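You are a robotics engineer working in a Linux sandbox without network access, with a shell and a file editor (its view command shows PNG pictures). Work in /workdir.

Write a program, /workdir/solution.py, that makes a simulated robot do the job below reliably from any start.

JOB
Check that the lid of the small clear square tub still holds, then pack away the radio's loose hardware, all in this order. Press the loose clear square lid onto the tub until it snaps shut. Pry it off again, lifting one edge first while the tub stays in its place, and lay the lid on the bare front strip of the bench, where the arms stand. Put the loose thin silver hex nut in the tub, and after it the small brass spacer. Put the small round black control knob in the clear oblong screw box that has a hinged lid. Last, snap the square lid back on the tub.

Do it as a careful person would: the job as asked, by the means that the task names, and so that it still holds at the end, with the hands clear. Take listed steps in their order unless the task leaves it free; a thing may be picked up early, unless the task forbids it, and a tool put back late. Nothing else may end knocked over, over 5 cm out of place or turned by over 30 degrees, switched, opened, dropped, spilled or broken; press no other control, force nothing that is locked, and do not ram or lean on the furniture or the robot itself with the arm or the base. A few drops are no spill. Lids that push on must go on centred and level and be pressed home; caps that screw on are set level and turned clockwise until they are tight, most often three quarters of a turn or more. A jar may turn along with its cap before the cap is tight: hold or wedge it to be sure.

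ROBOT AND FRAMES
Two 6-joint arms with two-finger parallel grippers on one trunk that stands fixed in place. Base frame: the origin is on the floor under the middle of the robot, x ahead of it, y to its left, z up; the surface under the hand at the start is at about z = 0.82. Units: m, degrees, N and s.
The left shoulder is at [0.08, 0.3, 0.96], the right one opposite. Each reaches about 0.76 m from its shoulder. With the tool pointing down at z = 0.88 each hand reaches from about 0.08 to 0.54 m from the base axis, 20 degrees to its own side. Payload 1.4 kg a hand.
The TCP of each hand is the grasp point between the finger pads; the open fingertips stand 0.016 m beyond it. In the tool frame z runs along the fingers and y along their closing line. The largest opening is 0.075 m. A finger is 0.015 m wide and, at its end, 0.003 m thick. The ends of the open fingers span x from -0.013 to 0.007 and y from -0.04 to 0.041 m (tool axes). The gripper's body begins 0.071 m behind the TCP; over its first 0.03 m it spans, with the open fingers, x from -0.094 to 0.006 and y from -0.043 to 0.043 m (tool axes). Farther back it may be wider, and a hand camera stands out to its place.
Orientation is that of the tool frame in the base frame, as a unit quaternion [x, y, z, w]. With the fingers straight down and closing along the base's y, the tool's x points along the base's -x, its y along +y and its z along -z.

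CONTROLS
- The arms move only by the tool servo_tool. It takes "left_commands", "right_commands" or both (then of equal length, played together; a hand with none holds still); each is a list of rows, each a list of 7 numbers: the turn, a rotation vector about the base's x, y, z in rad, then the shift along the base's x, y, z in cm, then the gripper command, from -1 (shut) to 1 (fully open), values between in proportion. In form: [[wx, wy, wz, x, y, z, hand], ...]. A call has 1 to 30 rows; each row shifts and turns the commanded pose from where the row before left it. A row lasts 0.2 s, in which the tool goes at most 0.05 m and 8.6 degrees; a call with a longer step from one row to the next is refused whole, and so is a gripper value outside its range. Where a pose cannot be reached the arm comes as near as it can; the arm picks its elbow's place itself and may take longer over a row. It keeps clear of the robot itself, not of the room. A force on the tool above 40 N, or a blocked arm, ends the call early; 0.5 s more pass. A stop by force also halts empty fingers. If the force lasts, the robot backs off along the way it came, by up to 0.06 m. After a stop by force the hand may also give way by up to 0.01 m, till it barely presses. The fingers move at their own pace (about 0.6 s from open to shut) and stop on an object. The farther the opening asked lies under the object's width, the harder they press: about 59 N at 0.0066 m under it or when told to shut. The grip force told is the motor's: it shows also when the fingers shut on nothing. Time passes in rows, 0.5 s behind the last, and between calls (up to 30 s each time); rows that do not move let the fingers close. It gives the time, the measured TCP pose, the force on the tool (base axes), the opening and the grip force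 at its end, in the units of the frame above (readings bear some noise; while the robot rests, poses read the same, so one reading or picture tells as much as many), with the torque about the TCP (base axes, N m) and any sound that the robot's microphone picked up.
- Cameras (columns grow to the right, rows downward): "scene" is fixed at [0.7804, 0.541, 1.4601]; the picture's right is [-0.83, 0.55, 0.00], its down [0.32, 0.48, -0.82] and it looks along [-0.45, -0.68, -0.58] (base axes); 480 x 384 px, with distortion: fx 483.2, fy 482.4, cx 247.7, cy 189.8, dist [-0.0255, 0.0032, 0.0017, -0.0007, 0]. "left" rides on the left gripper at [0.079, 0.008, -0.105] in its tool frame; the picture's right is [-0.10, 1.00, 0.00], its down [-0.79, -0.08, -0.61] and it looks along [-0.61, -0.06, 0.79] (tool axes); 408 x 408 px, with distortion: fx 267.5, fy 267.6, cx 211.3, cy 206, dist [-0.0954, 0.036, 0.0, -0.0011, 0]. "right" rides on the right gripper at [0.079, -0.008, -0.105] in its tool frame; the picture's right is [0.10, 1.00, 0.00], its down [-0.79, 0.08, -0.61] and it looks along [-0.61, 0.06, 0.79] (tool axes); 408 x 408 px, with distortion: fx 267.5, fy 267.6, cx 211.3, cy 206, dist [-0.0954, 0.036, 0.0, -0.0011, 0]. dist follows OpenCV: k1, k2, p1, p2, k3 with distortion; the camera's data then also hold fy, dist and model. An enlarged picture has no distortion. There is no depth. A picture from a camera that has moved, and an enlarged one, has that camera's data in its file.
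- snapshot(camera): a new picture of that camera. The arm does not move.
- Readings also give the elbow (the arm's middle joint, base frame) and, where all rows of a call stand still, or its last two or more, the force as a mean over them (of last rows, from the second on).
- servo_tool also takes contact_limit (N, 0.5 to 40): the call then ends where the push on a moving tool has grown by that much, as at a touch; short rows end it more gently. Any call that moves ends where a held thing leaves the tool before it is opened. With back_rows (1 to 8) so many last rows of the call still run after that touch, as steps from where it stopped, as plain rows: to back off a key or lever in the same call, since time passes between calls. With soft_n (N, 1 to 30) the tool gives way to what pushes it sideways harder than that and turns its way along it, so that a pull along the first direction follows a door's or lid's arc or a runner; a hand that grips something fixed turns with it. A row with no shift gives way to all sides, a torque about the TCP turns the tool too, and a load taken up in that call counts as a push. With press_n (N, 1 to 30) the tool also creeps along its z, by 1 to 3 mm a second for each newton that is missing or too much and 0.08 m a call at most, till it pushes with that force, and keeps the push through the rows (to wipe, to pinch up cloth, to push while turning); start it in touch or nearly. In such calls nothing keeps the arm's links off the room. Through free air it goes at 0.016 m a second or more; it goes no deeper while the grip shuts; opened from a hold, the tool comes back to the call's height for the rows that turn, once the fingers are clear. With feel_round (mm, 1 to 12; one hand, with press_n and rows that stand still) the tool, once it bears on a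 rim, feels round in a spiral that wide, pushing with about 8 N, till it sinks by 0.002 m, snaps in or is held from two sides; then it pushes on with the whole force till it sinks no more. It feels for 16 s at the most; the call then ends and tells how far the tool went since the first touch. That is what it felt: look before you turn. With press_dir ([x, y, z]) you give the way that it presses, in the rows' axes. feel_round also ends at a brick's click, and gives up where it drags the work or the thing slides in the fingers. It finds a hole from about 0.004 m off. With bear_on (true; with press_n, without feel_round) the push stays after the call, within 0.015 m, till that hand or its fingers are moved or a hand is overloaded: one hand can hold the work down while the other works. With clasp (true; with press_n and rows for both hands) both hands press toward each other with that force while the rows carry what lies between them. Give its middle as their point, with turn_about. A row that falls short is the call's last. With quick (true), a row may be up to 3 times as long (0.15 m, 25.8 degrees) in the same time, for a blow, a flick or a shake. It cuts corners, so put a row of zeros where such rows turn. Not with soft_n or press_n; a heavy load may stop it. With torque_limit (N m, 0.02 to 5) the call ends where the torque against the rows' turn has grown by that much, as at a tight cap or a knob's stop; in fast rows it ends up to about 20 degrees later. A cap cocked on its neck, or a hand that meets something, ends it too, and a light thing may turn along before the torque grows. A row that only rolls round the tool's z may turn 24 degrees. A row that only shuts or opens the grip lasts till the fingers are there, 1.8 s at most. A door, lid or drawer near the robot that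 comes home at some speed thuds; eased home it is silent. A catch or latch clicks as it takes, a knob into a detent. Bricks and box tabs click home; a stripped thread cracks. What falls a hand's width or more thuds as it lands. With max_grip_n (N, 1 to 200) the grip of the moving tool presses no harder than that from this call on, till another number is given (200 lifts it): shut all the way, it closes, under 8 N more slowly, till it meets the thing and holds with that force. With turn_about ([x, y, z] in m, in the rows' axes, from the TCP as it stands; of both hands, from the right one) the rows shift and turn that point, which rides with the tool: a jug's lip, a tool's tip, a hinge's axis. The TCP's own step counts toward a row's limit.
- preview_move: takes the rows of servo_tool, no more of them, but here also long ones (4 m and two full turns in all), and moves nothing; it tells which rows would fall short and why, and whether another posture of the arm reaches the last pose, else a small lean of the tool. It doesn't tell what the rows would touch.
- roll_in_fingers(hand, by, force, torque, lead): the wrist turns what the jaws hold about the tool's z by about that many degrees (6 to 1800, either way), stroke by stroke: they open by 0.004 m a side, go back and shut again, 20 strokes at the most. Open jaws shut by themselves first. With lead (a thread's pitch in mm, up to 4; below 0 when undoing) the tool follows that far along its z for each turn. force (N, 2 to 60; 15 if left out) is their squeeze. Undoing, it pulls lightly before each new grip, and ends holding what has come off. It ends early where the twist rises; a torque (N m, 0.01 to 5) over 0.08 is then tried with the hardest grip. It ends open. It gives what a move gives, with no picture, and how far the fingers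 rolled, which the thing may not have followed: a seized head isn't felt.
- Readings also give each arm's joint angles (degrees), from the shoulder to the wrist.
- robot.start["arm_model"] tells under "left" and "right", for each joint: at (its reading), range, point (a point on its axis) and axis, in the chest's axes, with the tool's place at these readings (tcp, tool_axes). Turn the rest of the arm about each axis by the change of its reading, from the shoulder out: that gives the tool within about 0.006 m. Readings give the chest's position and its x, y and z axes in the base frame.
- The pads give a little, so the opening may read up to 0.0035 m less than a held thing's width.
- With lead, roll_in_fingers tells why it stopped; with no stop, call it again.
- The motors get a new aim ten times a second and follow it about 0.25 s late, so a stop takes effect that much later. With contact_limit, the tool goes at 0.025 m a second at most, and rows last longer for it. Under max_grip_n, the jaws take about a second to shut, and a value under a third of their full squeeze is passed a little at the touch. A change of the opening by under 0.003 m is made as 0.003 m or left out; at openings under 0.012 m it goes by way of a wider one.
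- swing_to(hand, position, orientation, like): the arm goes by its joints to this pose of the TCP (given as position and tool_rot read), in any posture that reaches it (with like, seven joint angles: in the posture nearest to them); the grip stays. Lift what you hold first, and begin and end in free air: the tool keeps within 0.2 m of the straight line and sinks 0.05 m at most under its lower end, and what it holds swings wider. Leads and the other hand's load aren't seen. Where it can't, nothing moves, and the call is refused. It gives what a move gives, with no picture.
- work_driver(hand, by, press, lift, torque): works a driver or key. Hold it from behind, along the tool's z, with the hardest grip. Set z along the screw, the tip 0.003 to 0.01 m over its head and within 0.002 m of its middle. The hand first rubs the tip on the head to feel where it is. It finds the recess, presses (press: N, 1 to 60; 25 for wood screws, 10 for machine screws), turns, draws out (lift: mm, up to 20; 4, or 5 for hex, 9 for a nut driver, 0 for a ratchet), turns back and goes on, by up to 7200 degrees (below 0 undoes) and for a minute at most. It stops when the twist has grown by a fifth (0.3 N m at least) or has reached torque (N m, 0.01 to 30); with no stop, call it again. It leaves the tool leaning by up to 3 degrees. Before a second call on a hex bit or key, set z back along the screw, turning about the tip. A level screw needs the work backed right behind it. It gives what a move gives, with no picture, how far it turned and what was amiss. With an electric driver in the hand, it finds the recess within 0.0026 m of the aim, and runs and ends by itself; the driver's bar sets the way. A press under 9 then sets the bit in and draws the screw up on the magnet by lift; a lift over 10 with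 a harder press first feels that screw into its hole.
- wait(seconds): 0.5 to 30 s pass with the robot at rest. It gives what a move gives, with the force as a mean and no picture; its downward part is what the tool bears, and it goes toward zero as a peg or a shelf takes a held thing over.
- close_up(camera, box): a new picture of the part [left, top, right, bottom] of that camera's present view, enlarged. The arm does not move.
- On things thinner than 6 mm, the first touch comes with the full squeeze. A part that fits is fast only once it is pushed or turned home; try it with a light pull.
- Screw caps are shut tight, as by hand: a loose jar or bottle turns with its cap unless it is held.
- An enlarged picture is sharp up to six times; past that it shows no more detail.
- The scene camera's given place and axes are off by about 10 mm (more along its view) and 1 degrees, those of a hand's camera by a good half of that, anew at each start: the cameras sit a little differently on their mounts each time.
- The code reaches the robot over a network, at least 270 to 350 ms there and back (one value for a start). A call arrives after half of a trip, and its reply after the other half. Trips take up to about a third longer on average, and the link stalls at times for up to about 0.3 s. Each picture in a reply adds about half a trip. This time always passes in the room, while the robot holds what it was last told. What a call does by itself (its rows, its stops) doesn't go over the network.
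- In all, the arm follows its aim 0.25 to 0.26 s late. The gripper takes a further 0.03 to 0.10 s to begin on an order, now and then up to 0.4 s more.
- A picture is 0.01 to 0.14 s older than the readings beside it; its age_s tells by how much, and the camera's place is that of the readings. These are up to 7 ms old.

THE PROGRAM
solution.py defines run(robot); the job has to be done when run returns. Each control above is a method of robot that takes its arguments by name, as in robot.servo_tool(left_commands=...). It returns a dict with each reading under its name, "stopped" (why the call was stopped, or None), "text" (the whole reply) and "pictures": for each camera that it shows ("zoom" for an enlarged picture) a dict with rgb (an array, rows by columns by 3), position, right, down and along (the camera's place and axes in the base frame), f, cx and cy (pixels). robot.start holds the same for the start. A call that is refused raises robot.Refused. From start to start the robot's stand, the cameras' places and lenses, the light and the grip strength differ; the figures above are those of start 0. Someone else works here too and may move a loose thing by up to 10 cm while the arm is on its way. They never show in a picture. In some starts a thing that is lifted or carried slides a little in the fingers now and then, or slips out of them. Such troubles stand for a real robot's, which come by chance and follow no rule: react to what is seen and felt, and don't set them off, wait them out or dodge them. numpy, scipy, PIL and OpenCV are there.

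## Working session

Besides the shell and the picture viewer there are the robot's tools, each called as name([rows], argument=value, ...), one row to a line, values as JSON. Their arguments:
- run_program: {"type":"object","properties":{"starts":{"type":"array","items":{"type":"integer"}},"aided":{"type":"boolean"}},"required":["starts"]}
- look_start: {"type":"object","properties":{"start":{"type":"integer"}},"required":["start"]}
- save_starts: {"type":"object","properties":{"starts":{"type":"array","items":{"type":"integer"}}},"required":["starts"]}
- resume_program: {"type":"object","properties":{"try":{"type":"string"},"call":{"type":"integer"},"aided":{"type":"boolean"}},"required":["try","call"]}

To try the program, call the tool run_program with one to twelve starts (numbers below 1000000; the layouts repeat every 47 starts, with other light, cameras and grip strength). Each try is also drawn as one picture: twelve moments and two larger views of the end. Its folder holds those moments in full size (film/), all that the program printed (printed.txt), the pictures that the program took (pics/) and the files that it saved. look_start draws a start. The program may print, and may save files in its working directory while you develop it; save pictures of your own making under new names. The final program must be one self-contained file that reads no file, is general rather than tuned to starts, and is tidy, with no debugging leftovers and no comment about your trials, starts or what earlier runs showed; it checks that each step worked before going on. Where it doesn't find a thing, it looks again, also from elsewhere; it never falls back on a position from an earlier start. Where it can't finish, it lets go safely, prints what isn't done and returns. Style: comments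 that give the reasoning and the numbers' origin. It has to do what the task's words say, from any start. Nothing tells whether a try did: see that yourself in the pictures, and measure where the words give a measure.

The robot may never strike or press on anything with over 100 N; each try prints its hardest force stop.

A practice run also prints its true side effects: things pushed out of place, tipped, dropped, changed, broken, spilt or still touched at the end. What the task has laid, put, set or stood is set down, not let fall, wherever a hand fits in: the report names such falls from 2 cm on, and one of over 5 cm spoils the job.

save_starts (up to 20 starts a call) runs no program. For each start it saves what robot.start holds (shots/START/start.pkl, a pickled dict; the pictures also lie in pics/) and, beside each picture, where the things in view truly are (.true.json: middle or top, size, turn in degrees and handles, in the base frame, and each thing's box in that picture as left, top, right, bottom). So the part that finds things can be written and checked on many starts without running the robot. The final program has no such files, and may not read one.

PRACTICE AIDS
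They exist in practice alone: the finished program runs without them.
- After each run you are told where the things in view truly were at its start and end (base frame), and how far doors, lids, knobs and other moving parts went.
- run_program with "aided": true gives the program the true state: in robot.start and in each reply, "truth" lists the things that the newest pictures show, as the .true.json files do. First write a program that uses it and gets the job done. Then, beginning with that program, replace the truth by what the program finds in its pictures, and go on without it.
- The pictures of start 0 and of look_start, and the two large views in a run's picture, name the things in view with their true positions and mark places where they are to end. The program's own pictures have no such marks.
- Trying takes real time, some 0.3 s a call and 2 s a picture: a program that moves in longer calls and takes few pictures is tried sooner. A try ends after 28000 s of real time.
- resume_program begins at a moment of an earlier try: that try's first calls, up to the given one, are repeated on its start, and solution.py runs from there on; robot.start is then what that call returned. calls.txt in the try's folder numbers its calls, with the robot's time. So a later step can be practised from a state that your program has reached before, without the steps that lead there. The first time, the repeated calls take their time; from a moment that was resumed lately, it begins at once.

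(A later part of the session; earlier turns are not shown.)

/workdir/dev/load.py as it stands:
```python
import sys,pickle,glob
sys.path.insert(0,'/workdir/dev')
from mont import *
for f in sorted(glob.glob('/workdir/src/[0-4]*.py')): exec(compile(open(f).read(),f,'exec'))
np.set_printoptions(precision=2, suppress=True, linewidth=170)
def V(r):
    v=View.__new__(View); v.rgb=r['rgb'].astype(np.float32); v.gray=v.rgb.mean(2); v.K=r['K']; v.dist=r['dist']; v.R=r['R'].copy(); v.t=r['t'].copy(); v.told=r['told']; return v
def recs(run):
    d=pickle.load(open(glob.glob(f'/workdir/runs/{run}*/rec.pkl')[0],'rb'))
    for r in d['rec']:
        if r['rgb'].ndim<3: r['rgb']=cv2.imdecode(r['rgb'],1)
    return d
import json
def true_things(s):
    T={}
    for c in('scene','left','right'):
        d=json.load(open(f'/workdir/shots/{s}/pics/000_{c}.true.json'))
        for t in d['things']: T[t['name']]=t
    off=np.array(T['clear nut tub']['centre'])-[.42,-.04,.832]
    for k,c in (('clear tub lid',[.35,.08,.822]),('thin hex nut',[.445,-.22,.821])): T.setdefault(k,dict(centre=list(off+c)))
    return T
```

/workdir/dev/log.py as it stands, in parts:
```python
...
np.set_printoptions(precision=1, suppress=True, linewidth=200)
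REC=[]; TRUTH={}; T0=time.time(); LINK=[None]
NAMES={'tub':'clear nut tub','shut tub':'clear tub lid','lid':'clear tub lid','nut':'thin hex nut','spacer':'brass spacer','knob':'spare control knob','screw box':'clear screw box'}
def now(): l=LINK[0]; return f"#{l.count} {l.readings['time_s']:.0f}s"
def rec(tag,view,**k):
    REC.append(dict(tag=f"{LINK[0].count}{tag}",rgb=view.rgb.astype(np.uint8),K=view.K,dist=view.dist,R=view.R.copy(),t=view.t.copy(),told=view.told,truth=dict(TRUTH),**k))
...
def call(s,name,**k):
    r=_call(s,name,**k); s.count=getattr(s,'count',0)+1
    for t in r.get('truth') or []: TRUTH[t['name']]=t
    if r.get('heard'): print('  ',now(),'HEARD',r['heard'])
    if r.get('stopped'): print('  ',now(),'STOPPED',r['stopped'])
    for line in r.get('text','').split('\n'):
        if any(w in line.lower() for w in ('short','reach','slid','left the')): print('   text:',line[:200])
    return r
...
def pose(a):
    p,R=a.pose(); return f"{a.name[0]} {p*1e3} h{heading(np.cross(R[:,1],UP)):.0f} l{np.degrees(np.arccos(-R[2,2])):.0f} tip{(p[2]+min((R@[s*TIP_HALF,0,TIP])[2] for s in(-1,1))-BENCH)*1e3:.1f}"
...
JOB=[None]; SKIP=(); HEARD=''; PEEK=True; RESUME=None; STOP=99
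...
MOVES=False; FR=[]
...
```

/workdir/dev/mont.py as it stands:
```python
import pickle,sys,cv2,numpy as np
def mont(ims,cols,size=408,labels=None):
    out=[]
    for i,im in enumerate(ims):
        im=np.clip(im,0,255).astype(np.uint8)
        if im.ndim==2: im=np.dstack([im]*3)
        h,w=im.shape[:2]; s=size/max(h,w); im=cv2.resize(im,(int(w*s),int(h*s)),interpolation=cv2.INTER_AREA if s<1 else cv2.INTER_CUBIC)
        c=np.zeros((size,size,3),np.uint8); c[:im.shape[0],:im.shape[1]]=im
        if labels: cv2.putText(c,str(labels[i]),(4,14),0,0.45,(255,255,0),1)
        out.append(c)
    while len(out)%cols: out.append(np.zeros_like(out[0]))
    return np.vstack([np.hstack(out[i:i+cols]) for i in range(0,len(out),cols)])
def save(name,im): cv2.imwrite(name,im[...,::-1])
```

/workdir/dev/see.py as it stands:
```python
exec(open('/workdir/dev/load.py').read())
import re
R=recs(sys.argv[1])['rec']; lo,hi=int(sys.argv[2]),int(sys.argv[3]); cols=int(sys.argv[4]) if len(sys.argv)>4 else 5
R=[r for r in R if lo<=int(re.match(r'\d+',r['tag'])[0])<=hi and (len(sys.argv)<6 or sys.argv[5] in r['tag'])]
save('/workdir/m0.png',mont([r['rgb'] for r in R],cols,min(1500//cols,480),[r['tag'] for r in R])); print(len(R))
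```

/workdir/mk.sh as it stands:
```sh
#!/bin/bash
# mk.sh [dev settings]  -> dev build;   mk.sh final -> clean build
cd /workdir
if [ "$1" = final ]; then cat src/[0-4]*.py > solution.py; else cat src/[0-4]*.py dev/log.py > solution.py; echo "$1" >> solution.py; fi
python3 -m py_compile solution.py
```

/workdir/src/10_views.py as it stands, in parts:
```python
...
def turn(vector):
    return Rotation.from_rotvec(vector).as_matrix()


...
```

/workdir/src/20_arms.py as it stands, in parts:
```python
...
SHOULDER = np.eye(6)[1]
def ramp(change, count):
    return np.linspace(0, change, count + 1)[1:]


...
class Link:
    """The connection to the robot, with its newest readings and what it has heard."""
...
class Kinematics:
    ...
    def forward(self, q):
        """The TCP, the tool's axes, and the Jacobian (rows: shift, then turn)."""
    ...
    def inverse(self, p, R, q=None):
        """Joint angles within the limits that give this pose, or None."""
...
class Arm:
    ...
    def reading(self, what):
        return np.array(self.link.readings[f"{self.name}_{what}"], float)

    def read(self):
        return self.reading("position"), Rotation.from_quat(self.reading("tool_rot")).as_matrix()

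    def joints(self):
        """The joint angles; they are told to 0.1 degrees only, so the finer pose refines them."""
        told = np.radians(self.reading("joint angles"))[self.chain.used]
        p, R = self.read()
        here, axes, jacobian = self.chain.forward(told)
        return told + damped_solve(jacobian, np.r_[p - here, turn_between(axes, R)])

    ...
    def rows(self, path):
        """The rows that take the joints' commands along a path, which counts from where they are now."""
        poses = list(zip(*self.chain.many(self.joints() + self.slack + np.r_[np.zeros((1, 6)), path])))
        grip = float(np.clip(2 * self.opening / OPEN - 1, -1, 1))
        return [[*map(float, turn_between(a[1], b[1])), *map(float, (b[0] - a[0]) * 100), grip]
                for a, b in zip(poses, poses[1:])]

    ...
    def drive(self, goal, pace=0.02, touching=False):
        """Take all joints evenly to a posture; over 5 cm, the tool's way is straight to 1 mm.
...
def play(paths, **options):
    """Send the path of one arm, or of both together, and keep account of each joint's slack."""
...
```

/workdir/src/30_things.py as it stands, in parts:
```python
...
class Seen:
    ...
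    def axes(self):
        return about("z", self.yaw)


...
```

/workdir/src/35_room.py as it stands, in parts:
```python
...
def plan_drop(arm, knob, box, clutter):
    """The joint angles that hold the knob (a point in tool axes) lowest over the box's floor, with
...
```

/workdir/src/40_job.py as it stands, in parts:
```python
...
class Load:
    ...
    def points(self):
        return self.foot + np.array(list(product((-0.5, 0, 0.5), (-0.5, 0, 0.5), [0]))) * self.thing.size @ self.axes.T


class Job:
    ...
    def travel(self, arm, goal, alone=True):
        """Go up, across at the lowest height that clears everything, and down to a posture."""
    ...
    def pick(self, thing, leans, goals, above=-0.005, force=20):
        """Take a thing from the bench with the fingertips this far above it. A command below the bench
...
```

```bash
cd /workdir; python3 - <<'E'
s=open('dev/log.py').read()
s=s.replace("REC=[]; TRUTH={}","""_print=print; _LOG=open('log.txt','w')
def print(*a,**k):
    _print(*a,file=_LOG,flush=True)
    t=' '.join(map(str,a))
    if any(w in t for w in ('Trouble','DONE','Traceback','done')): _print(t[:230] if 'Traceback' not in t else t[-900:])
REC=[]; TRUTH={}""")
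open('dev/log.py','w').write(s)
E
cat > /tmp/x.py <<'E'
SKIP=(1,2,3,4,6); MOVES=2
def pack_knob(self):
    knob, box = self.knob, self.box
    arm = self.pick(knob, (25, 15, 35, 45), lambda arm, lean: -20 * np.linalg.norm(box.foot - arm.chain.points[0]), above=0.004)
    goal, fall = plan_drop(arm, arm.load.foot + arm.load.axes[:, 2] * 0.007, box, self.clutter)
    self.travel(arm, goal - SHOULDER * np.radians(9))
    for k in range(14):
        path=ramp(SHOULDER*np.radians(1 if k<8 else .3 if k<11 else -.3),2)
        r=self.link.call('preview_move',**{arm.name+'_commands':arm.rows(path)})
        print('PRE',r['text'][:400].replace('\n',' / '))
        play({arm:path})
        print(now(),pose(arm),'told',arm.reading('joint angles'),'slack',np.degrees(arm.slack),'F',arm.reading('wrist_force'),self.link.readings['text'][:150].replace('\n',' / '))
    for k in range(6):
        path=ramp(np.eye(6)[2]*np.radians(-2),2)
        r=self.link.call('preview_move',**{arm.name+'_commands':arm.rows(path)})
        print('PRE',r['text'][:400].replace('\n',' / '))
        play({arm:path})
        print(now(),pose(arm),'told',arm.reading('joint angles'),'slack',np.degrees(arm.slack),'F',arm.reading('wrist_force'),self.link.readings['text'][:150].replace('\n',' / '))
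    arm.drive(arm.joints() - SHOULDER * np.radians(9), pace=0.01)
Job.pack_knob=pack_knob
E
./mk.sh "$(cat /tmp/x.py)"
```

```text
(no output)
```

run_program(starts=[13,8], aided=true)

```text
start 13: the program ran to its end; ended at 170 s after 106 calls; force stops 0; side effects: none; picture: runs/031_start13/film.png
truly, at the start (base frame, m): clear nut tub middle [0.47, -0.04, 0.832], turned -90.0 degrees; brass spacer middle [0.515, 0.08, 0.823], turned -90.0 degrees; spare control knob middle [0.59, 0.14, 0.827], turned -90.0 degrees; clear screw box middle [0.773, -0.014, 0.834], turned -72.0 degrees; clear tub lid middle [0.4, 0.08, 0.822], turned -90.0 degrees; cell tester middle [0.649, 0.32, 0.833], turned -90.0 degrees; blue cell tray middle [0.605, 0.46, 0.827], turned -90.0 degrees; battery pack middle [0.655, -0.207, 0.829], turned -89.0 degrees; back cover middle [0.66, -0.216, 0.824], turned -89.0 degrees; blue AA cell middle [0.605, 0.49, 0.829], turned 0.0 degrees; green AA cell middle [0.605, 0.51, 0.829], turned -2.0 degrees; precision screwdriver middle [0.735, -0.316, 0.825], turned -131.0 degrees; small hex driver middle [0.743, -0.372, 0.826], turned -154.0 degrees; green filter board middle [0.65, -0.53, 0.826], turned -82.0 degrees; open radio middle [0.66, -0.044, 0.845], turned -90.0 degrees; silicone work mat middle [0.718, -0.108, 0.822], turned -87.0 degrees
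truly, at the end (base frame, m): clear nut tub middle [0.47, -0.04, 0.832], turned -90.0 degrees; brass spacer middle [0.515, 0.08, 0.823], turned -90.0 degrees; spare control knob middle [0.377, 0.197, 0.827], turned -40.0 degrees; clear screw box middle [0.773, -0.014, 0.834], turned -72.0 degrees; clear tub lid middle [0.4, 0.08, 0.822], turned -90.0 degrees; orange AA cell middle [0.605, 0.45, 0.829], turned -2.0 degrees; blue cell tray middle [0.605, 0.46, 0.827], turned -90.0 degrees; red AA cell middle [0.605, 0.47, 0.829], turned 2.0 degrees; blue AA cell middle [0.605, 0.49, 0.829], turned 0.0 degrees; tester's sliding jaw middle [0.634, 0.286, 0.842], slid to -0.0 (shut 0.0, open 0.006); green AA cell middle [0.605, 0.51, 0.829], turned -2.0 degrees; cell tester middle [0.649, 0.32, 0.833], turned -90.0 degrees; battery pack middle [0.656, -0.208, 0.829], turned -89.0 degrees; back cover middle [0.66, -0.216, 0.824], turned -89.0 degrees; green filter board middle [0.65, -0.53, 0.826], turned -82.0 degrees; steel dish middle [0.6, -0.635, 0.834], turned -90.0 degrees
truly, parts that move: tester's sliding jaw slides from 0 (shut) to 6 (open) mm: -0 at the start, -0 to -0 on the way, -0 at the end; clear screw box lid turns from 0 (shut) to 175 (open) degrees: 95 at the start, 95 to 95 on the way, 95 at the end
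#106 170s ALL DONE real 328

start 8: the program ran to its end; ended at 167 s after 105 calls; force stops 0; side effects: none; picture: runs/031_start8/film.png
truly, at the start (base frame, m): clear nut tub middle [0.47, -0.04, 0.832], turned -90.0 degrees; thin hex nut middle [0.495, -0.22, 0.821], turned -90.0 degrees; brass spacer middle [0.515, 0.08, 0.823], turned -90.0 degrees; spare control knob middle [0.59, 0.14, 0.827], turned -90.0 degrees; clear screw box middle [0.773, -0.014, 0.834], turned -72.0 degrees; clear tub lid middle [0.4, 0.08, 0.822], turned -90.0 degrees; black AA cell middle [0.605, 0.41, 0.829], turned 2.0 degrees; tester's sliding jaw middle [0.634, 0.286, 0.842], slid to -0.0 (shut 0.0, open 0.006); purple AA cell middle [0.605, 0.43, 0.829], turned 0.0 degrees; cell tester middle [0.649, 0.32, 0.833], turned -90.0 degrees; orange AA cell middle [0.605, 0.45, 0.829], turned -2.0 degrees; blue cell tray middle [0.605, 0.46, 0.827], turned -90.0 degrees; red AA cell middle [0.605, 0.47, 0.829], turned 2.0 degrees; battery pack middle [0.655, -0.207, 0.829], turned -89.0 degrees; back cover middle [0.66, -0.216, 0.824], turned -89.0 degrees; blue AA cell middle [0.605, 0.49, 0.829], turned 0.0 degrees
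truly, at the end (base frame, m): clear nut tub middle [0.47, -0.04, 0.832], turned -90.0 degrees; thin hex nut middle [0.495, -0.22, 0.821], turned -90.0 degrees; brass spacer middle [0.515, 0.08, 0.823], turned -90.0 degrees; spare control knob middle [0.384, 0.205, 0.827], turned -162.0 degrees; clear screw box middle [0.773, -0.014, 0.834], turned -72.0 degrees; clear tub lid middle [0.4, 0.08, 0.822], turned -90.0 degrees; black AA cell middle [0.605, 0.41, 0.829], turned 2.0 degrees; purple AA cell middle [0.605, 0.43, 0.829], turned 0.0 degrees; orange AA cell middle [0.605, 0.45, 0.829], turned -2.0 degrees; blue cell tray middle [0.605, 0.46, 0.827], turned -90.0 degrees; red AA cell middle [0.605, 0.47, 0.829], turned 2.0 degrees; blue AA cell middle [0.605, 0.49, 0.829], turned 0.0 degrees; tester's sliding jaw middle [0.634, 0.286, 0.842], slid to -0.0 (shut 0.0, open 0.006); green AA cell middle [0.605, 0.51, 0.829], turned -2.0 degrees; cell tester middle [0.649, 0.32, 0.833], turned -90.0 degrees; battery pack middle [0.655, -0.207, 0.829], turned -89.0 degrees
truly, parts that move: tester's sliding jaw slides from 0 (shut) to 6 (open) mm: -0 at the start, -0 to -0 on the way, -0 at the end; clear screw box lid turns from 0 (shut) to 175 (open) degrees: 95 at the start, 95 to 95 on the way, 95 at the end
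#105 166s ALL DONE real 314
```

```bash
cd /workdir; for s in 13 8; do awk '/drop plan/,0' runs/031_start$s/log.txt | cut -c1-260 | sed -n '1,1p;5,46p' | sed 's/PRE //' | cut -c1-230; done | grep -v "^$" | head -100
```

```text
   #53 105s drop plan left [ 3.3  0.  14.2] ('fall 40', array([770.9,  13.8, 868.4]), array([21. , 80.3, 26. ,  1.6, 92. , 40.8]))
   text: every row is in reach
every row is in reach
#57 116s l [768.3  16.4 985.1] h-6 l78 tip157.3 told [21.1 74.9  0.  19.9  4.5 92.5 40.7] slack [ 0.1 -1.3  0.6 -1.5  0.1  0.3] F [-13.7   5.6   0.5] time_s: 116.4 / left_position: [0.7587, 0.0082, 0.9968] / left_tool_rot: [-0.144
   text: every row is in reach
every row is in reach
#59 118s l [764.6  17.5 931.3] h-2 l73 tip102.1 told [21.1 79.7  0.  17.1  8.1 92.5 40.7] slack [ 0.1 -4.8  2.6 -4.7  0.1  0.3] F [-0.8 -0.3 -2.2] time_s: 118.0 / left_position: [0.7565, 0.0088, 0.943] / left_tool_rot: [-0.148, 0.
   text: every row is in reach
every row is in reach
#61 120s l [768.6  15.8 947.9] h-4 l75 tip119.3 told [21.1 79.9  0.  15.5  6.9 92.5 40.8] slack [ 0.1 -5.1  6.7 -4.8  0.   0.2] F [ 2.7 -0.7 -2.7] time_s: 119.6 / left_position: [0.7598, 0.0073, 0.9596] / left_tool_rot: [-0.147, 0
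   text: every row is in reach
every row is in reach
#63 121s l [769.7  15.2 963.8] h-6 l78 tip135.8 told [21.1 76.8  0.  20.   3.3 92.5 40.8] slack [ 0.1 -0.2  0.4 -0.2  0.1  0.2] F [-6.8  2.4  1. ] time_s: 121.4 / left_position: [0.7607, 0.0068, 0.9756] / left_tool_rot: [-0.145, 0
   text: every row is in reach
every row is in reach
#65 123s l [767.8  16.  934.1] h-3 l75 tip105.4 told [21.1 78.5  0.  20.7  3.6 92.5 40.9] slack [ 0.1 -0.9 -0.3 -0.6  0.   0.1] F [-6.7  1.9  0.8] time_s: 123.0 / left_position: [0.7597, 0.0072, 0.9459] / left_tool_rot: [-0.148, 0
   text: every row is in reach
every row is in reach
#67 125s l [765.   15.4 917.1] h-2 l73 tip88.0 told [21.1 79.7  0.  20.7  4.3 92.3 41.1] slack [ 0.  -0.3 -2.  -0.2  0.2 -0. ] F [-14.4   5.3   1.1] time_s: 124.7 / left_position: [0.7575, 0.0065, 0.9289] / left_tool_rot: [-0.149,
   text: every row is in reach
every row is in reach
#69 126s l [762.9  17.4 896.8] h-0 l71 tip67.1 told [21.  82.   0.  18.5  6.5 92.3 41.7] slack [ 0.2 -1.8  0.7 -2.8  0.3 -0.7] F [-19.1   8.1   3.2] time_s: 126.2 / left_position: [0.7559, 0.0083, 0.9085] / left_tool_rot: [-0.156,
   text: every row is in reach
every row is in reach
#71 128s l [770.1  15.6 920.3] h-3 l75 tip91.6 told [20.9 82.2  0.  16.3  4.5 92.1 41.9] slack [ 0.3 -2.3  5.5 -2.2  0.5 -0.9] F [-1.5  1.   2.4] time_s: 127.8 / left_position: [0.762, 0.0068, 0.9322] / left_tool_rot: [-0.154, 0.7
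   text: every row is in reach
every row is in reach
#73 129s l [770.3  15.1 925.6] h-3 l75 tip97.0 told [21.  81.4  0.  17.2  3.9 92.1 41.9] slack [ 0.2 -0.8  3.7 -1.1  0.5 -0.9] F [-4.2  2.2  6. ] time_s: 129.4 / left_position: [0.7621, 0.0063, 0.9375] / left_tool_rot: [-0.153, 0.
   text: every row is in reach
every row is in reach
#75 131s l [769.5  15.2 918.1] h-3 l74 tip89.4 told [21.  82.4  0.  16.1  4.7 92.1 41.9] slack [ 0.2 -1.7  5.4 -2.3  0.5 -0.9] F [-2.8  0.5  3.9] time_s: 131.0 / left_position: [0.7615, 0.0064, 0.93] / left_tool_rot: [-0.154, 0.76
   text: every row is in reach
every row is in reach
#77 133s l [769.8  15.2 923. ] h-3 l75 tip94.4 told [21.  80.2  0.  20.2  2.2 92.2 42. ] slack [ 0.2  1.2  0.3  0.9  0.5 -0.9] F [-6.9  3.2  4.5] time_s: 132.8 / left_position: [0.7619, 0.0064, 0.9349] / left_tool_rot: [-0.153, 0.
   text: every row is in reach
every row is in reach
#79 134s l [765.2  17.1 890.7] h-1 l71 tip61.2 told [20.9 83.5  0.  17.6  5.3 92.2 42.1] slack [ 0.2 -1.9  2.  -1.8  0.4 -1. ] F [-12.4   5.3   4.3] time_s: 134.3 / left_position: [0.7582, 0.008, 0.9025] / left_tool_rot: [-0.158, 
   text: every row is in reach
every row is in reach
#81 136s l [769.2  15.5 917.5] h-2 l74 tip88.6 told [20.9 83.2  0.  14.4  6.1 92.1 42.1] slack [ 0.2 -3.6  8.7 -4.4  0.4 -1.1] F [-0.9  0.7  3. ] time_s: 135.9 / left_position: [0.7611, 0.0068, 0.9293] / left_tool_rot: [-0.156, 0.
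   text: every row is in reach
every row is in reach
#83 138s l [768.1  14.9 921.4] h-3 l74 tip92.5 told [21.1 82.2  0.  15.4  6.2 92.3 41.4] slack [ 0.1 -2.2  6.2 -3.7  0.4 -0.3] F [-0.7  0.3  2.9] time_s: 137.5 / left_position: [0.76, 0.0062, 0.9332] / left_tool_rot: [-0.15, 0.772
   #52 102s drop plan left [ 2.  -0.  13.4] ('fall 32', array([758.5,  10. , 863.1]), array([ 23.4,  79.4,  26.2,   6.8,  81.1, -41.3]))
   text: every row is in reach
every row is in reach
#56 113s l [756.   11.1 984.6] h-45 l76 tip156.3 told [ 23.3  74.6   0.   18.   10.2  80.4 -41.4] slack [ 0.3 -0.8  2.5 -1.2  0.2 -0.1] F [-0.9  1.4  0.7] time_s: 112.8 / left_position: [0.7503, 0.0031, 0.993] / left_tool_rot: [0.
   text: every row is in reach
every row is in reach
#58 114s l [756.1  10.4 965.3] h-47 l74 tip136.6 told [ 23.4  75.6   0.   19.    9.7  80.3 -41.5] slack [ 0.2 -1.8  3.5 -1.9  0.3  0. ] F [-5.   2.2  1.7] time_s: 114.3 / left_position: [0.7505, 0.0023, 0.9737] / left_tool_rot: [0
   text: every row is in reach
every row is in reach
#60 116s l [755.7  10.4 954.7] h-47 l73 tip125.8 told [ 23.4  76.3   0.   19.2   9.7  80.3 -41.5] slack [ 0.2 -1.   2.2 -1.3  0.4 -0. ] F [-4.   2.1  0.6] time_s: 115.9 / left_position: [0.7502, 0.0023, 0.9631] / left_tool_rot: [0
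   text: every row is in reach
every row is in reach
#62 117s l [755.1  11.  931.7] h-49 l71 tip102.2 told [ 23.3  78.1   0.   19.1  10.1  80.1 -41.5] slack [ 0.3 -2.8  4.5 -3.   0.6  0. ] F [-4.3  2.4  0.1] time_s: 117.4 / left_position: [0.7498, 0.0028, 0.94] / left_tool_rot: [0.4
   text: every row is in reach
every row is in reach
#64 119s l [753.9  10.6 919.3] h-49 l71 tip89.7 told [ 23.4  77.7   0.   22.    8.4  80.3 -41.5] slack [ 0.2 -1.1  1.  -1.   0.3  0. ] F [-6.8  2.3  0.3] time_s: 119.0 / left_position: [0.7487, 0.0024, 0.9276] / left_tool_rot: [0.
   text: every row is in reach
every row is in reach
#66 120s l [754.6  10.4 918.4] h-49 l71 tip88.8 told [ 23.4  78.1   0.   21.6   8.2  80.2 -41.5] slack [ 0.2 -0.3  0.9 -0.4  0.3 -0.1] F [-5.8  2.5  0.6] time_s: 120.5 / left_position: [0.7494, 0.0022, 0.9267] / left_tool_rot: [0.
   text: every row is in reach
every row is in reach
#68 122s l [754.3  11.  903.9] h-50 l70 tip74.1 told [ 23.4  79.9   0.   20.2   8.8  80.3 -41.5] slack [ 0.2 -0.6  1.2 -0.4  0.3 -0. ] F [-7.8  3.6  2. ] time_s: 122.2 / left_position: [0.7492, 0.0028, 0.9122] / left_tool_rot: [0.
   text: every row is in reach
every row is in reach
#70 124s l [750.5  11.3 876.4] h-51 l68 tip46.0 told [ 23.5  80.5   0.   23.4   7.3  80.3 -41.5] slack [ 0.1 -0.6 -1.1  0.6  0.3 -0. ] F [ 7.5 -3.7 -1.1] time_s: 123.8 / left_position: [0.7456, 0.0031, 0.8846] / left_tool_rot: [0.
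   text: every row is in reach
every row is in reach
#72 125s l [752.4  11.3 883.7] h-51 l68 tip53.4 told [ 23.4  83.4   0.   16.   11.4  80.2 -41.5] slack [ 0.2 -3.3  6.3 -3.5  0.5 -0. ] F [ 0.  -0.5 -0.2] time_s: 125.3 / left_position: [0.7475, 0.003, 0.8919] / left_tool_rot: [0.4
   text: every row is in reach
every row is in reach
#74 127s l [751.5  11.2 873.9] h-51 l67 tip43.5 told [ 23.5  82.7   0.   19.4   9.3  80.3 -41.5] slack [ 0.1 -2.2  2.9 -1.4  0.3 -0. ] F [ 3.7 -0.5 -0.2] time_s: 126.9 / left_position: [0.7466, 0.0029, 0.8821] / left_tool_rot: [0.
   text: every row is in reach
every row is in reach
#76 128s l [751.7  10.9 873.9] h-51 l68 tip43.6 told [ 23.5  81.1   0.   23.2   6.5  80.3 -41.5] slack [ 0.1 -0.2 -1.   1.5  0.3  0. ] F [ 5.8 -2.6 -0.1] time_s: 128.4 / left_position: [0.7468, 0.0027, 0.8821] / left_tool_rot: [0.
   text: every row is in reach
every row is in reach
#78 130s l [752.4  10.3 887.1] h-51 l68 tip56.9 told [ 23.5  81.2   0.   20.2   8.8  80.3 -41.5] slack [ 0.1 -0.6  1.9 -0.9  0.2  0. ] F [-4.9  1.7  1.4] time_s: 129.9 / left_position: [0.7474, 0.0021, 0.8953] / left_tool_rot: [0.
   text: every row is in reach
every row is in reach
#80 132s l [751.   11.  875.6] h-51 l68 tip45.2 told [ 23.5  81.4   0.   21.7   8.2  80.3 -41.5] slack [ 0.1 -1.1  0.4 -0.1  0.3 -0. ] F [ 7.9 -3.5 -3.3] time_s: 131.7 / left_position: [0.7461, 0.0028, 0.8838] / left_tool_rot: [0.
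   text: every row is in reach
every row is in reach
#82 133s l [751.8  10.3 885.2] h-51 l68 tip54.9 told [ 23.5  81.8   0.   19.3   9.7  80.3 -41.5] slack [ 0.1 -1.7  2.7 -1.6  0.3  0. ] F [ 3.1 -0.4 -1.6] time_s: 133.2 / left_position: [0.7468, 0.0021, 0.8934] / left_tool_rot: [0.
```

```bash
cd /workdir; for s in 13 8; do awk '/drop plan/,0' runs/031_start$s/log.txt | grep -E "move|at " | cut -c1-260 | head -5; done; python3 - <<'E'
import pickle
d=pickle.load(open('/workdir/shots/13/start.pkl','rb'))
print(d['arm_model']['left'])
print(d.keys())
E
```

```text
   #54 112s move l 1 [ 1.3 -0.4 34.9] miss [-0.5  0.2  0.2] F [-2.2  1.1 -3. ] q [15.6 52.5 52.8 46.5 85.2 -3.6] told [15.6 52.6  0.  52.8 46.6 85.2 -3.6]
   #55 115s move l 1 [ 171.7 -130.7  114.6] miss [ 4.   0.8 20.5] F [-3.2  1.9  1. ] q [20.9 73.3 19.4  3.9 92.5 40.8] told [20.9 73.3  0.  19.4  4.  92.4 40.8]
   #55 115s at l [ 769.    17.8 1011.5] h-8 l81 tip184.4 miss [ 4.   0.8 20.5] [-0.7 -2.1  0.5]
   #96 150s move l 1 [-10.5   3.8 116.2] miss [-6.3  2.3 20.3] F [14.4 -5.1  2.2] q [21.1 61.  30.2 -6.5 92.5 40.9] told [21.1 60.9  0.  30.6 -6.8 92.6 40.9]
   #98 158s move l 1 [-376.9  177.8 -244.3] miss [-4.   1.1 13. ] F [ 5.7 -3.9  0.2] q [ 21.8   5.6 120.8  33.4 107.1  47.4] told [ 21.8   5.6   0.  120.8  33.3 107.   47.2]
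   #53 108s move l 1 [ 0. -0. 35.] miss [ 1.6 -0.6  4.2] F [-0.5 -0.7 -1.4] q [17.1 52.7 51.7 48.4 89.6 -1.7] told [17.1 52.6  0.  51.8 48.4 89.5 -1.7]
   #54 111s move l 1 [ 164.6 -128.7  104.8] miss [ 2.3 -1.   4.5] F [-9.5  4.2  0.1] q [ 23.3  72.3  21.8   8.5  80.7 -41.2] told [ 23.3  72.3   0.   21.8   8.5  80.7 -41.1]
   #54 111s at l [754.9  12.5 988.4] h-45 l76 tip160.1 miss [ 2.3 -1.   4.5] [-0.5 -0.6 -0.2]
   #95 146s move l 1 [-10.2   4.1 115.8] miss [-5.9  3.1 24.1] F [ 8.7 -4.2  1.7] q [ 23.5  63.2  25.3   0.4  80.1 -41.6] told [ 23.5  63.2   0.   25.1   0.6  80.2 -41.6]
   #97 153s move l 1 [-366.6  192.  -234.2] miss [-1.8  0.2  9.4] F [ 6.  -1.8 -0.2] q [ 10.9  14.  110.2  51.4  65.1 -80.1] told [ 10.9  14.    0.  110.2  51.4  65.  -80.1]
{'at': [0.26, 26.13, 0.0, 91.74, 61.77, 89.68, -0.2], 'range': [[-148.0, 173.0], [-88.0, 118.0], [0.0, 0.0], [2.0, 175.0], [-88.0, 88.0], [2.0, 178.0], [-118.0, 118.0]], 'point': [[0.06, 0.3, -0.0409], [0.08, 0.2999, 0.0], [0.08, 0.2999, 0.0], [0.1963, 0.2994, 0.237], [0.4409, 0.2983, 0.1755], [0.4808, 0.2981, 0.1018], [0.4416, 0.2981, 0.0662]], 'axis': [[0.0, 0.0, -1.0], [0.0045, 1.0, 0.0], [0.0, 0.0, 0.0], [0.0045, 1.0, 0.0], [0.0045, 1.0, 0.0], [1.0, -0.0045, 0.0063], [-0.0062, 0.0056, 1.0]], 'slides': [False, False, False, False, False, False, False], 'tcp': [0.3984, 0.2977, -0.065], 'tool_axes': [[-1.0, 0.0079, -0.0063], [0.008, 1.0, -0.0055], [0.0062, -0.0056, -1.0]]}
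dict_keys(['stopped', 'text', 'time_s', 'left_position', 'left_tool_rot', 'left_wrist_force', 'left_wrist_torque', 'left_finger_gap', 'left_grip_force', 'left_joint angles', 'left_elbow', 'right_position', 'right_tool_rot', 'right_wrist_force', 'right_wrist_torque', 'right_finger_gap', 'right_grip_force', 'right_joint angles', 'right_elbow', 'chest position', 'chest axes', 'pictures', 'arm_model'])
```

```bash
cd /workdir; cat > /tmp/x.py <<'E'
SKIP=(1,2,3,4,6); MOVES=2
CMD={}; FRL=[]
_c2=Link.call
def call2(s,name,**k):
    r=_c2(s,name,**k)
    if name=='servo_tool':
        for a in JOB[0].arms:
            if a not in CMD: CMD[a]=list(a.chain.forward(a.chain.at)[:2])
            for row in k.get(a.name+'_commands',[]):
                CMD[a][0]=CMD[a][0]+np.array(row[3:6])/100; CMD[a][1]=turn(np.array(row[:3]))@CMD[a][1]
            if a.name+'_commands' in k:
                q=a.joints(); qc=a.chain.inverse(*CMD[a],q)
                FR.append((a.name,q,qc,CMD[a][0].copy(),CMD[a][1].copy(),a.slack.copy(),a.read()))
    return r
Link.call=call2
def pack_knob(self):
    knob, box = self.knob, self.box
    arm = self.pick(knob, (25, 15, 35, 45), lambda arm, lean: -20 * np.linalg.norm(box.foot - arm.chain.points[0]), above=0.004)
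    goal, fall = plan_drop(arm, arm.load.foot + arm.load.axes[:, 2] * 0.007, box, self.clutter)
    bend=np.array([0,-.5,1,-.5,0,0])
    self.travel(arm, goal - SHOULDER * np.radians(9)+bend*np.radians(21))
    for k in range(22):
        path=ramp(-bend*np.radians(3 if k<8 else -3)*(k%2==0 or k<6)+SHOULDER*np.radians(.7)*(k%2==1 and k>6),2)
        play({arm:path})
        qc=FR[-1][2]
        print('TT',now(),pose(arm),'told',arm.reading('joint angles'),'slack',np.degrees(arm.slack),'true slack',qc is not None and np.degrees(qc-arm.joints()),'cart',(CMD[arm][0]-arm.read()[0])*1e3)
    arm.drive(arm.joints() - SHOULDER * np.radians(5), pace=0.01)
Job.pack_knob=pack_knob
E
./mk.sh "$(cat /tmp/x.py)"
```

```text
(no output)
```

run_program(starts=[13])

```text
start 13: the program ran to its end; ended at 164 s after 89 calls; force stops 0; side effects: none; picture: runs/032_start13/film.png
truly, at the start (base frame, m): clear nut tub middle [0.47, -0.04, 0.832], turned -90.0 degrees; brass spacer middle [0.515, 0.08, 0.823], turned -90.0 degrees; spare control knob middle [0.59, 0.14, 0.827], turned -90.0 degrees; clear screw box middle [0.773, -0.014, 0.834], turned -72.0 degrees; clear tub lid middle [0.4, 0.08, 0.822], turned -90.0 degrees; cell tester middle [0.649, 0.32, 0.833], turned -90.0 degrees; blue cell tray middle [0.605, 0.46, 0.827], turned -90.0 degrees; battery pack middle [0.655, -0.207, 0.829], turned -89.0 degrees; back cover middle [0.66, -0.216, 0.824], turned -89.0 degrees; blue AA cell middle [0.605, 0.49, 0.829], turned 0.0 degrees; green AA cell middle [0.605, 0.51, 0.829], turned -2.0 degrees; precision screwdriver middle [0.735, -0.316, 0.825], turned -131.0 degrees; small hex driver middle [0.743, -0.372, 0.826], turned -154.0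 degrees; green filter board middle [0.65, -0.53, 0.826], turned -82.0 degrees; open radio middle [0.66, -0.044, 0.845], turned -90.0 degrees; silicone work mat middle [0.718, -0.108, 0.822], turned -87.0 degrees
truly, at the end (base frame, m): clear nut tub middle [0.47, -0.04, 0.832], turned -90.0 degrees; brass spacer middle [0.515, 0.08, 0.823], turned -90.0 degrees; spare control knob middle [0.379, 0.195, 0.827], turned -46.0 degrees; clear screw box middle [0.773, -0.014, 0.834], turned -72.0 degrees; clear tub lid middle [0.4, 0.08, 0.822], turned -90.0 degrees; black AA cell middle [0.605, 0.41, 0.829], turned 2.0 degrees; purple AA cell middle [0.605, 0.43, 0.829], turned 0.0 degrees; orange AA cell middle [0.605, 0.45, 0.829], turned -2.0 degrees; blue cell tray middle [0.605, 0.46, 0.827], turned -90.0 degrees; red AA cell middle [0.605, 0.47, 0.829], turned 2.0 degrees; blue AA cell middle [0.605, 0.49, 0.829], turned 0.0 degrees; tester's sliding jaw middle [0.634, 0.286, 0.842], slid to -0.0 (shut 0.0, open 0.006); green AA cell middle [0.605, 0.51, 0.829], turned -2.0 degrees; cell tester middle [0.649, 0.32, 0.833], turned -90.0 degrees; battery pack middle [0.655, -0.207, 0.829], turned -89.0 degrees; back cover middle [0.66, -0.216, 0.824], turned -89.0 degrees
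truly, parts that move: tester's sliding jaw slides from 0 (shut) to 6 (open) mm: -0 at the start, -0 to -0 on the way, -0 at the end; clear screw box lid turns from 0 (shut) to 175 (open) degrees: 95 at the start, 95 to 95 on the way, 95 at the end
#89 164s ALL DONE real 307
```

```bash
cd /workdir; grep TT runs/032_start13/log.txt | cut -c1-230; python3 - <<'E'
exec(open('/workdir/dev/load.py').read())
fr=pickle.load(open('runs/032_start13/rec.pkl','rb'))['fr']
np.set_printoptions(precision=1)
for n,q,qc,p,R,sl,rd in fr[:52:2]:
    print(n[0],np.degrees(q),'true slack',None if qc is None else np.degrees(qc-q),'mine',np.degrees(sl),'cart',(p-rd[0])*1e3)
E
```

```text
TT #57 116s l [752.   22.5 994.1] h-8 l80 tip166.7 told [20.9 62.1  0.  44.3 -8.6 92.  40.4] slack [ 0.2  0.6 -0.7  0.8  0.3  0.4] true slack [ 0.2  0.9 -1.   0.9  0.3  0.4] cart [ 0.3 -2.1 -6.7]
TT #58 117s l [755.2  21.4 995.5] h-8 l80 tip168.1 told [20.9 63.4  0.  41.5 -7.3 92.  40.4] slack [ 0.2  0.7 -0.6  0.6  0.3  0.4] true slack [ 0.2  1.  -1.   0.8  0.3  0.4] cart [ 0.4 -2.2 -7.8]
TT #59 118s l [758.1  20.2 996.4] h-8 l80 tip169.0 told [20.9 64.9  0.  38.5 -5.8 92.  40.4] slack [ 0.2  0.8 -0.8  0.7  0.4  0.3] true slack [ 0.2  1.2 -1.2  0.9  0.4  0.4] cart [ 0.6 -2.1 -8.3]
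TT #60 119s l [761.5  18.7 996. ] h-8 l80 tip168.6 told [20.9 66.6  0.  35.2 -4.2 92.  40.4] slack [ 0.2  0.4 -0.2  0.5  0.4  0.3] true slack [ 0.2  0.8 -0.6  0.7  0.4  0.4] cart [-0.1 -1.7 -7.7]
TT #61 120s l [763.8  17.8 996.8] h-8 l80 tip169.4 told [20.9 68.2  0.  32.  -2.6 92.  40.4] slack [ 0.2  0.4 -0.   0.3  0.4  0.3] true slack [ 0.2  0.8 -0.5  0.6  0.4  0.4] cart [-0.  -1.6 -8.4]
TT #62 122s l [765.4  17.3 996. ] h-8 l80 tip168.6 told [20.9 69.5  0.  29.4 -1.3 92.  40.4] slack [ 0.2  0.8 -1.   0.9  0.4  0.3] true slack [ 0.2  1.3 -1.6  1.2  0.4  0.4] cart [ 0.3 -1.9 -7.4]
TT #63 123s l [767.2  16.5 992.5] h-7 l79 tip165.0 told [20.9 71.1  0.  26.7  0.2 92.  40.4] slack [ 0.2  0.4 -0.7  0.6  0.2  0.3] true slack [ 0.2  1.  -1.5  1.   0.3  0.4] cart [ 0.1 -1.7 -3.9]
TT #64 124s l [767.8  16.6 987.9] h-7 l79 tip160.3 told [20.9 71.9  0.  25.8  0.7 91.9 40.4] slack [0.2 0.4 0.  0.2 0.5 0.2] true slack [ 0.2  1.  -0.8  0.7  0.5  0.3] cart [-0.1 -1.9 -8.3]
TT #65 126s l [766.   17.1 966.6] h-6 l77 tip138.5 told [20.9 72.4  0.  27.8  0.1 91.9 40.4] slack [ 0.2 -1.5  0.8 -0.6  0.4  0.2] true slack [ 0.2 -1.   0.1 -0.3  0.4  0.3] cart [-0.7 -1.5 13. ]
TT #66 127s l [767.5  16.5 980.2] h-6 l79 tip152.4 told [21.  72.2  0.  26.4  0.4 92.4 40.4] slack [ 0.1 -0.6  2.4 -1.  -0.1  0.2] true slack [ 0.1 -0.1  1.6 -0.6 -0.1  0.3] cart [-1.4 -1.2 -9.6]
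TT #67 128s l [763.8  17.9 949.9] h-4 l75 tip121.3 told [21.  72.7  0.  29.5 -0.1 92.4 40.4] slack [ 0.1 -2.5  1.8 -1.7 -0.1  0.3] true slack [ 0.1 -2.   1.3 -1.4 -0.1  0.3] cart [-0.7 -1.5 20.8]
TT #68 129s l [763.4  18.  949.1] h-4 l76 tip120.6 told [21.  72.1  0.  31.  -1.3 92.3 40.6] slack [ 0.1 -1.4  0.8 -0.9  0.   0.2] true slack [ 0.1 -0.9  0.1 -0.5  0.   0.2] cart [-0.1 -1.6 12.5]
TT #69 130s l [760.9  18.8 946.7] h-4 l75 tip118.1 told [21.  70.8  0.  34.1 -2.7 92.3 40.6] slack [ 0.1 -1.5  0.6 -0.8 -0.   0.2] true slack [ 0.1 -1.1  0.1 -0.5  0.   0.2] cart [-0.1 -1.5 14.9]
TT #70 132s l [761.2  17.9 951.5] h-4 l76 tip123.0 told [21.1 70.6  0.  33.8 -2.7 92.4 40.5] slack [ 0.  -0.6  1.  -0.9 -0.2  0.2] true slack [ 0.  -0.2  0.4 -0.6 -0.2  0.3] cart [-0.  -0.7  1.2]
TT #71 133s l [758.5  19.3 935.2] h-3 l74 tip106.3 told [21.  70.8  0.  35.7 -3.4 92.3 40.5] slack [ 0.1 -2.3  1.9 -1.7 -0.1  0.2] true slack [ 0.1 -1.8  1.4 -1.4 -0.1  0.2] cart [-0.5 -1.  17.4]
TT #72 134s l [758.9  19.1 937. ] h-4 l75 tip108.2 told [21.1 70.6  0.  36.  -3.8 92.4 40.6] slack [ 0.1 -1.4  1.7 -1.2 -0.   0.1] true slack [ 0.1 -1.   1.1 -0.9 -0.   0.2] cart [-0.8 -0.8  6.7]
TT #73 136s l [754.7  21.  927.2] h-3 l74 tip98.2 told [21.  69.6  0.  39.3 -5.  92.3 40.6] slack [ 0.1 -1.9  1.5 -1.7  0.   0.1] true slack [ 0.1 -1.5  1.  -1.4  0.   0.1] cart [ 0.  -1.4 16.5]
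TT #74 137s l [753.8  20.7 923. ] h-3 l74 tip94.0 told [21.1 69.6  0.  40.2 -5.8 92.4 40.6] slack [ 0.1 -1.2  0.4 -0.7 -0.   0.1] true slack [ 0.1 -0.8 -0.1 -0.4 -0.   0.1] cart [ 0.7 -1.1 11.8]
TT #75 138s l [751.4  21.9 920.4] h-3 l73 tip91.3 told [21.1 68.8  0.  42.  -6.4 92.3 40.6] slack [ 0.1 -1.9  1.6 -1.5 -0.1  0.2] true slack [ 0.1 -1.5  1.1 -1.3 -0.   0.2] cart [-0.2 -1.  14.4]
TT #76 139s l [751.5  21.5 918.7] h-3 l73 tip89.6 told [21.1 68.9  0.  42.4 -7.2 92.4 40.6] slack [ 0.  -1.3  1.3 -0.9 -0.1  0.1] true slack [ 0.  -0.9  0.8 -0.6 -0.   0.2] cart [-0.6 -0.5  7.2]
TT #77 141s l [748.   22.6 915.8] h-3 l73 tip86.7 told [21.1 67.7  0.  45.4 -8.8 92.4 40.7] slack [ 0.  -1.6  1.4 -0.8 -0.1 -0. ] true slack [ 0.  -1.3  1.  -0.6 -0.1  0.1] cart [-0.8 -0.2 10.1]
TT #78 142s l [747.3  22.9 913.8] h-2 l73 tip84.7 told [21.1 67.7  0.  45.7 -8.8 92.3 40.7] slack [ 0.  -0.9  1.  -0.7 -0.1  0. ] true slack [ 0.  -0.5  0.6 -0.5 -0.1  0.1] cart [-0.5 -0.4  3.3]
l [ 0.3 26.1 91.8 61.7 89.7 -0.2] true slack [-0.   0.1 -0.1  0.1  0.  -0. ] mine [0. 0. 0. 0. 0. 0.] cart [-0.2  0.3  0. ]
l [  5.9   0.6 110.7  68.7  89.7   6.1] true slack [ 0.5 -0.4  0.4 -0.4  0.1  0.5] mine [ 0.1 -0.8  0.6  0.2  0.2  0.3] cart [-0.2 -2.  -0.2]
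l [29.6 28.  75.2 68.  95.5 29.3] true slack [-0.3  0.7 -0.5 -0.4  0.1 -0.5] mine [ 0.2  0.6 -0.6  0.4  0.6  0.1] cart [ 4.3  0.9 -2.4]
l [ 3.8 27.  77.6 60.7 91.2  4. ] true slack [ 0.2 -0.6  0.   0.6 -0.4 -0.2] mine [-0.1  0.6 -0.5 -0.1  0.3 -0.2] cart [-2.7 -2.5  4. ]
r [-0.3 26.7 92.2 60.7 90.3 -0.3] true slack [ 0.1 -0.   0.  -0.   0.   0. ] mine [0. 0. 0. 0. 0. 0.] cart [0.  0.3 0. ]
r [  6.    1.  109.7  68.2  89.5   5.9] true slack [ 0.3 -0.4  0.6  0.1 -0.1  0.6] mine [ 0.1 -0.5  0.1  0.4 -0.6  0.3] cart [-3.5  1.7 -0.7]
r [29.3 28.5 74.8 68.4 95.2 29.3] true slack [-0.2  0.   0.1 -0.6  0.1 -0.3] mine [ 0.1  0.5 -0.5  0.2  0.5  0.2] cart [ 2.6 -0.6 -0.7]
r [ 4.  27.1 76.8 60.9 90.9  3.9] true slack [-0.2 -1.   1.   0.1 -0.4 -0.4] mine [-0.3  0.6 -0.5 -0.4  0.3 -0.4] cart [-4.4 -0.8  2.4]
r [28.5 33.7 67.8 77.4 94.4 28.1] true slack [ 0.3  0.4 -0.  -0.3  0.4  0.3] mine [-0.  -0.3  0.3  0.4 -0.2 -0. ] cart [ 0.6  1.2 -3. ]
l [-11.7   4.  107.1  69.2  90.  -11.9] true slack [-0.1 -0.4  0.   0.1 -0.4 -0.2] mine [-0.3 -0.5  0.5  0.1 -0.4 -0.3] cart [-0.3 -0.9  1.4]
l [15.7 61.5 36.8 56.3 85.5 -3.7] true slack [-0.1 -0.6  0.6 -0.1  0.3  0.3] mine [ 0.2  0.6 -0.3  0.2 -0.3  0.3] cart [-0.6  2.1  2.4]
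l [15.5 54.  54.9 43.7 85.2 -3.5] true slack [-0.1 -0.8  0.6 -0.1 -0.3 -0. ] mine [-0.2 -1.   0.7 -0.3 -0.   0.2] cart [-0.8  0.7  4. ]
l [15.6 54.4 58.  40.4 85.1 -4. ] true slack [-0.1  1.  -0.5  0.4  0.1  0. ] mine [ 0.   0.9  0.2 -0.3 -0.1 -0.2] cart [-1.   1.5 -6.7]
l [15.6 54.3 57.9 40.2 85.2 -3.7] true slack [-0.1 -0.3 -0.7  0.1  0.  -0. ] mine [-0.2 -0.4 -0.6  0.2  0.1  0.2] cart [3.4 0.4 6.8]
l [15.6 53.5 52.2 46.8 85.3 -3.8] true slack [-0.2 -0.7 -1.2  0.7 -0.1  0.1] mine [-0.1 -0.4 -0.4  0.3  0.   0.1] cart [ 3.3  0.4 12.4]
l [20.9 60.4 47.1 -9.3 92.  40.3] true slack [ 0.2  1.1 -0.7 -0.1  0.3  0.4] mine [-0.1 -0.9  0.1  0.  -0.1  0.1] cart [ 1.2 -2.7 -7.5]
l [20.9 63.5 41.3 -7.1 92.  40.3] true slack [ 0.2  1.  -1.   0.8  0.3  0.4] mine [ 0.2  0.6 -0.7  0.8  0.3  0.4] cart [ 0.4 -2.2 -7.8]
l [20.9 66.8 34.8 -4.  91.9 40.4] true slack [ 0.2  0.8 -0.6  0.7  0.4  0.4] mine [ 0.2  0.8 -0.8  0.7  0.4  0.3] cart [-0.1 -1.7 -7.7]
l [20.9 69.4 29.6 -1.4 91.9 40.4] true slack [ 0.2  1.3 -1.6  1.2  0.4  0.4] mine [ 0.2  0.4 -0.   0.3  0.4  0.3] cart [ 0.3 -1.9 -7.4]
l [20.9 72.  25.6  0.8 91.8 40.5] true slack [ 0.2  1.  -0.8  0.7  0.5  0.3] mine [ 0.2  0.4 -0.7  0.6  0.2  0.3] cart [-0.1 -1.9 -8.3]
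l [21.  72.2 26.3  0.5 92.4 40.5] true slack [ 0.1 -0.1  1.6 -0.6 -0.1  0.3] mine [ 0.2 -1.5  0.8 -0.6  0.4  0.2] cart [-1.4 -1.2 -9.6]
l [21.  72.2 30.9 -1.2 92.3 40.5] true slack [ 0.1 -0.9  0.1 -0.5  0.   0.2] mine [ 0.1 -2.5  1.8 -1.7 -0.1  0.3] cart [-0.1 -1.6 12.5]
l [21.1 70.6 33.7 -2.6 92.5 40.5] true slack [ 0.  -0.2  0.4 -0.6 -0.2  0.3] mine [ 0.1 -1.5  0.6 -0.8 -0.   0.2] cart [-0.  -0.7  1.2]
l [21.1 70.6 36.  -3.8 92.3 40.6] true slack [ 0.1 -1.   1.1 -0.9 -0.   0.2] mine [ 0.1 -2.3  1.9 -1.7 -0.1  0.2] cart [-0.8 -0.8  6.7]
l [21.1 69.6 40.2 -5.9 92.3 40.6] true slack [ 0.1 -0.8 -0.1 -0.4 -0.   0.1] mine [ 0.1 -1.9  1.5 -1.7  0.   0.1] cart [ 0.7 -1.1 11.8]
l [21.1 68.9 42.3 -7.1 92.4 40.6] true slack [ 0.  -0.9  0.8 -0.6 -0.   0.2] mine [ 0.1 -1.9  1.6 -1.5 -0.1  0.2] cart [-0.6 -0.5  7.2]
```

```bash
cd /workdir; python3 dev/see.py 030_start10 81 86 4; grep -c "NOT LOCATED" runs/030*/printed.txt runs/029*/printed.txt; grep -B1 -A1 "NOT LOCATED" runs/030_start{6,8,11,13,14}/printed.txt runs/029*/printed.txt | grep "NOT LOC" | cut -c1-120 | head -30
```

```text
4
runs/030_start10/printed.txt:11
runs/030_start11/printed.txt:0
runs/030_start13/printed.txt:0
runs/030_start14/printed.txt:0
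runs/030_start6/printed.txt:0
runs/030_start8/printed.txt:2
runs/029_start5/printed.txt:0
runs/029_start6/printed.txt:1
runs/029_start7/printed.txt:3
runs/029_start8/printed.txt:0
runs/030_start8/printed.txt:   #92 162s NOT LOCATED r [ 537.3 -119.6  900.4] h95 l47 tip65.3
runs/030_start8/printed.txt:   #104 188s NOT LOCATED r [ 537.3 -122.7  900.8] h94 l47 tip65.7
runs/029_start6/printed.txt:   #93 180s NOT LOCATED l [553.6 397.5 884.2] h89 l35 tip47.7
runs/029_start7/printed.txt:   #94 157s NOT LOCATED l [425.5  62.2 908.7] h-92 l45 tip73.1
runs/029_start7/printed.txt:   #97 162s NOT LOCATED r [425.3 -24.6 902.7] h89 l47 tip67.7
runs/029_start7/printed.txt:   #218 372s NOT LOCATED r [422.4  21.9 869.8] h89 l25 tip32.7
```

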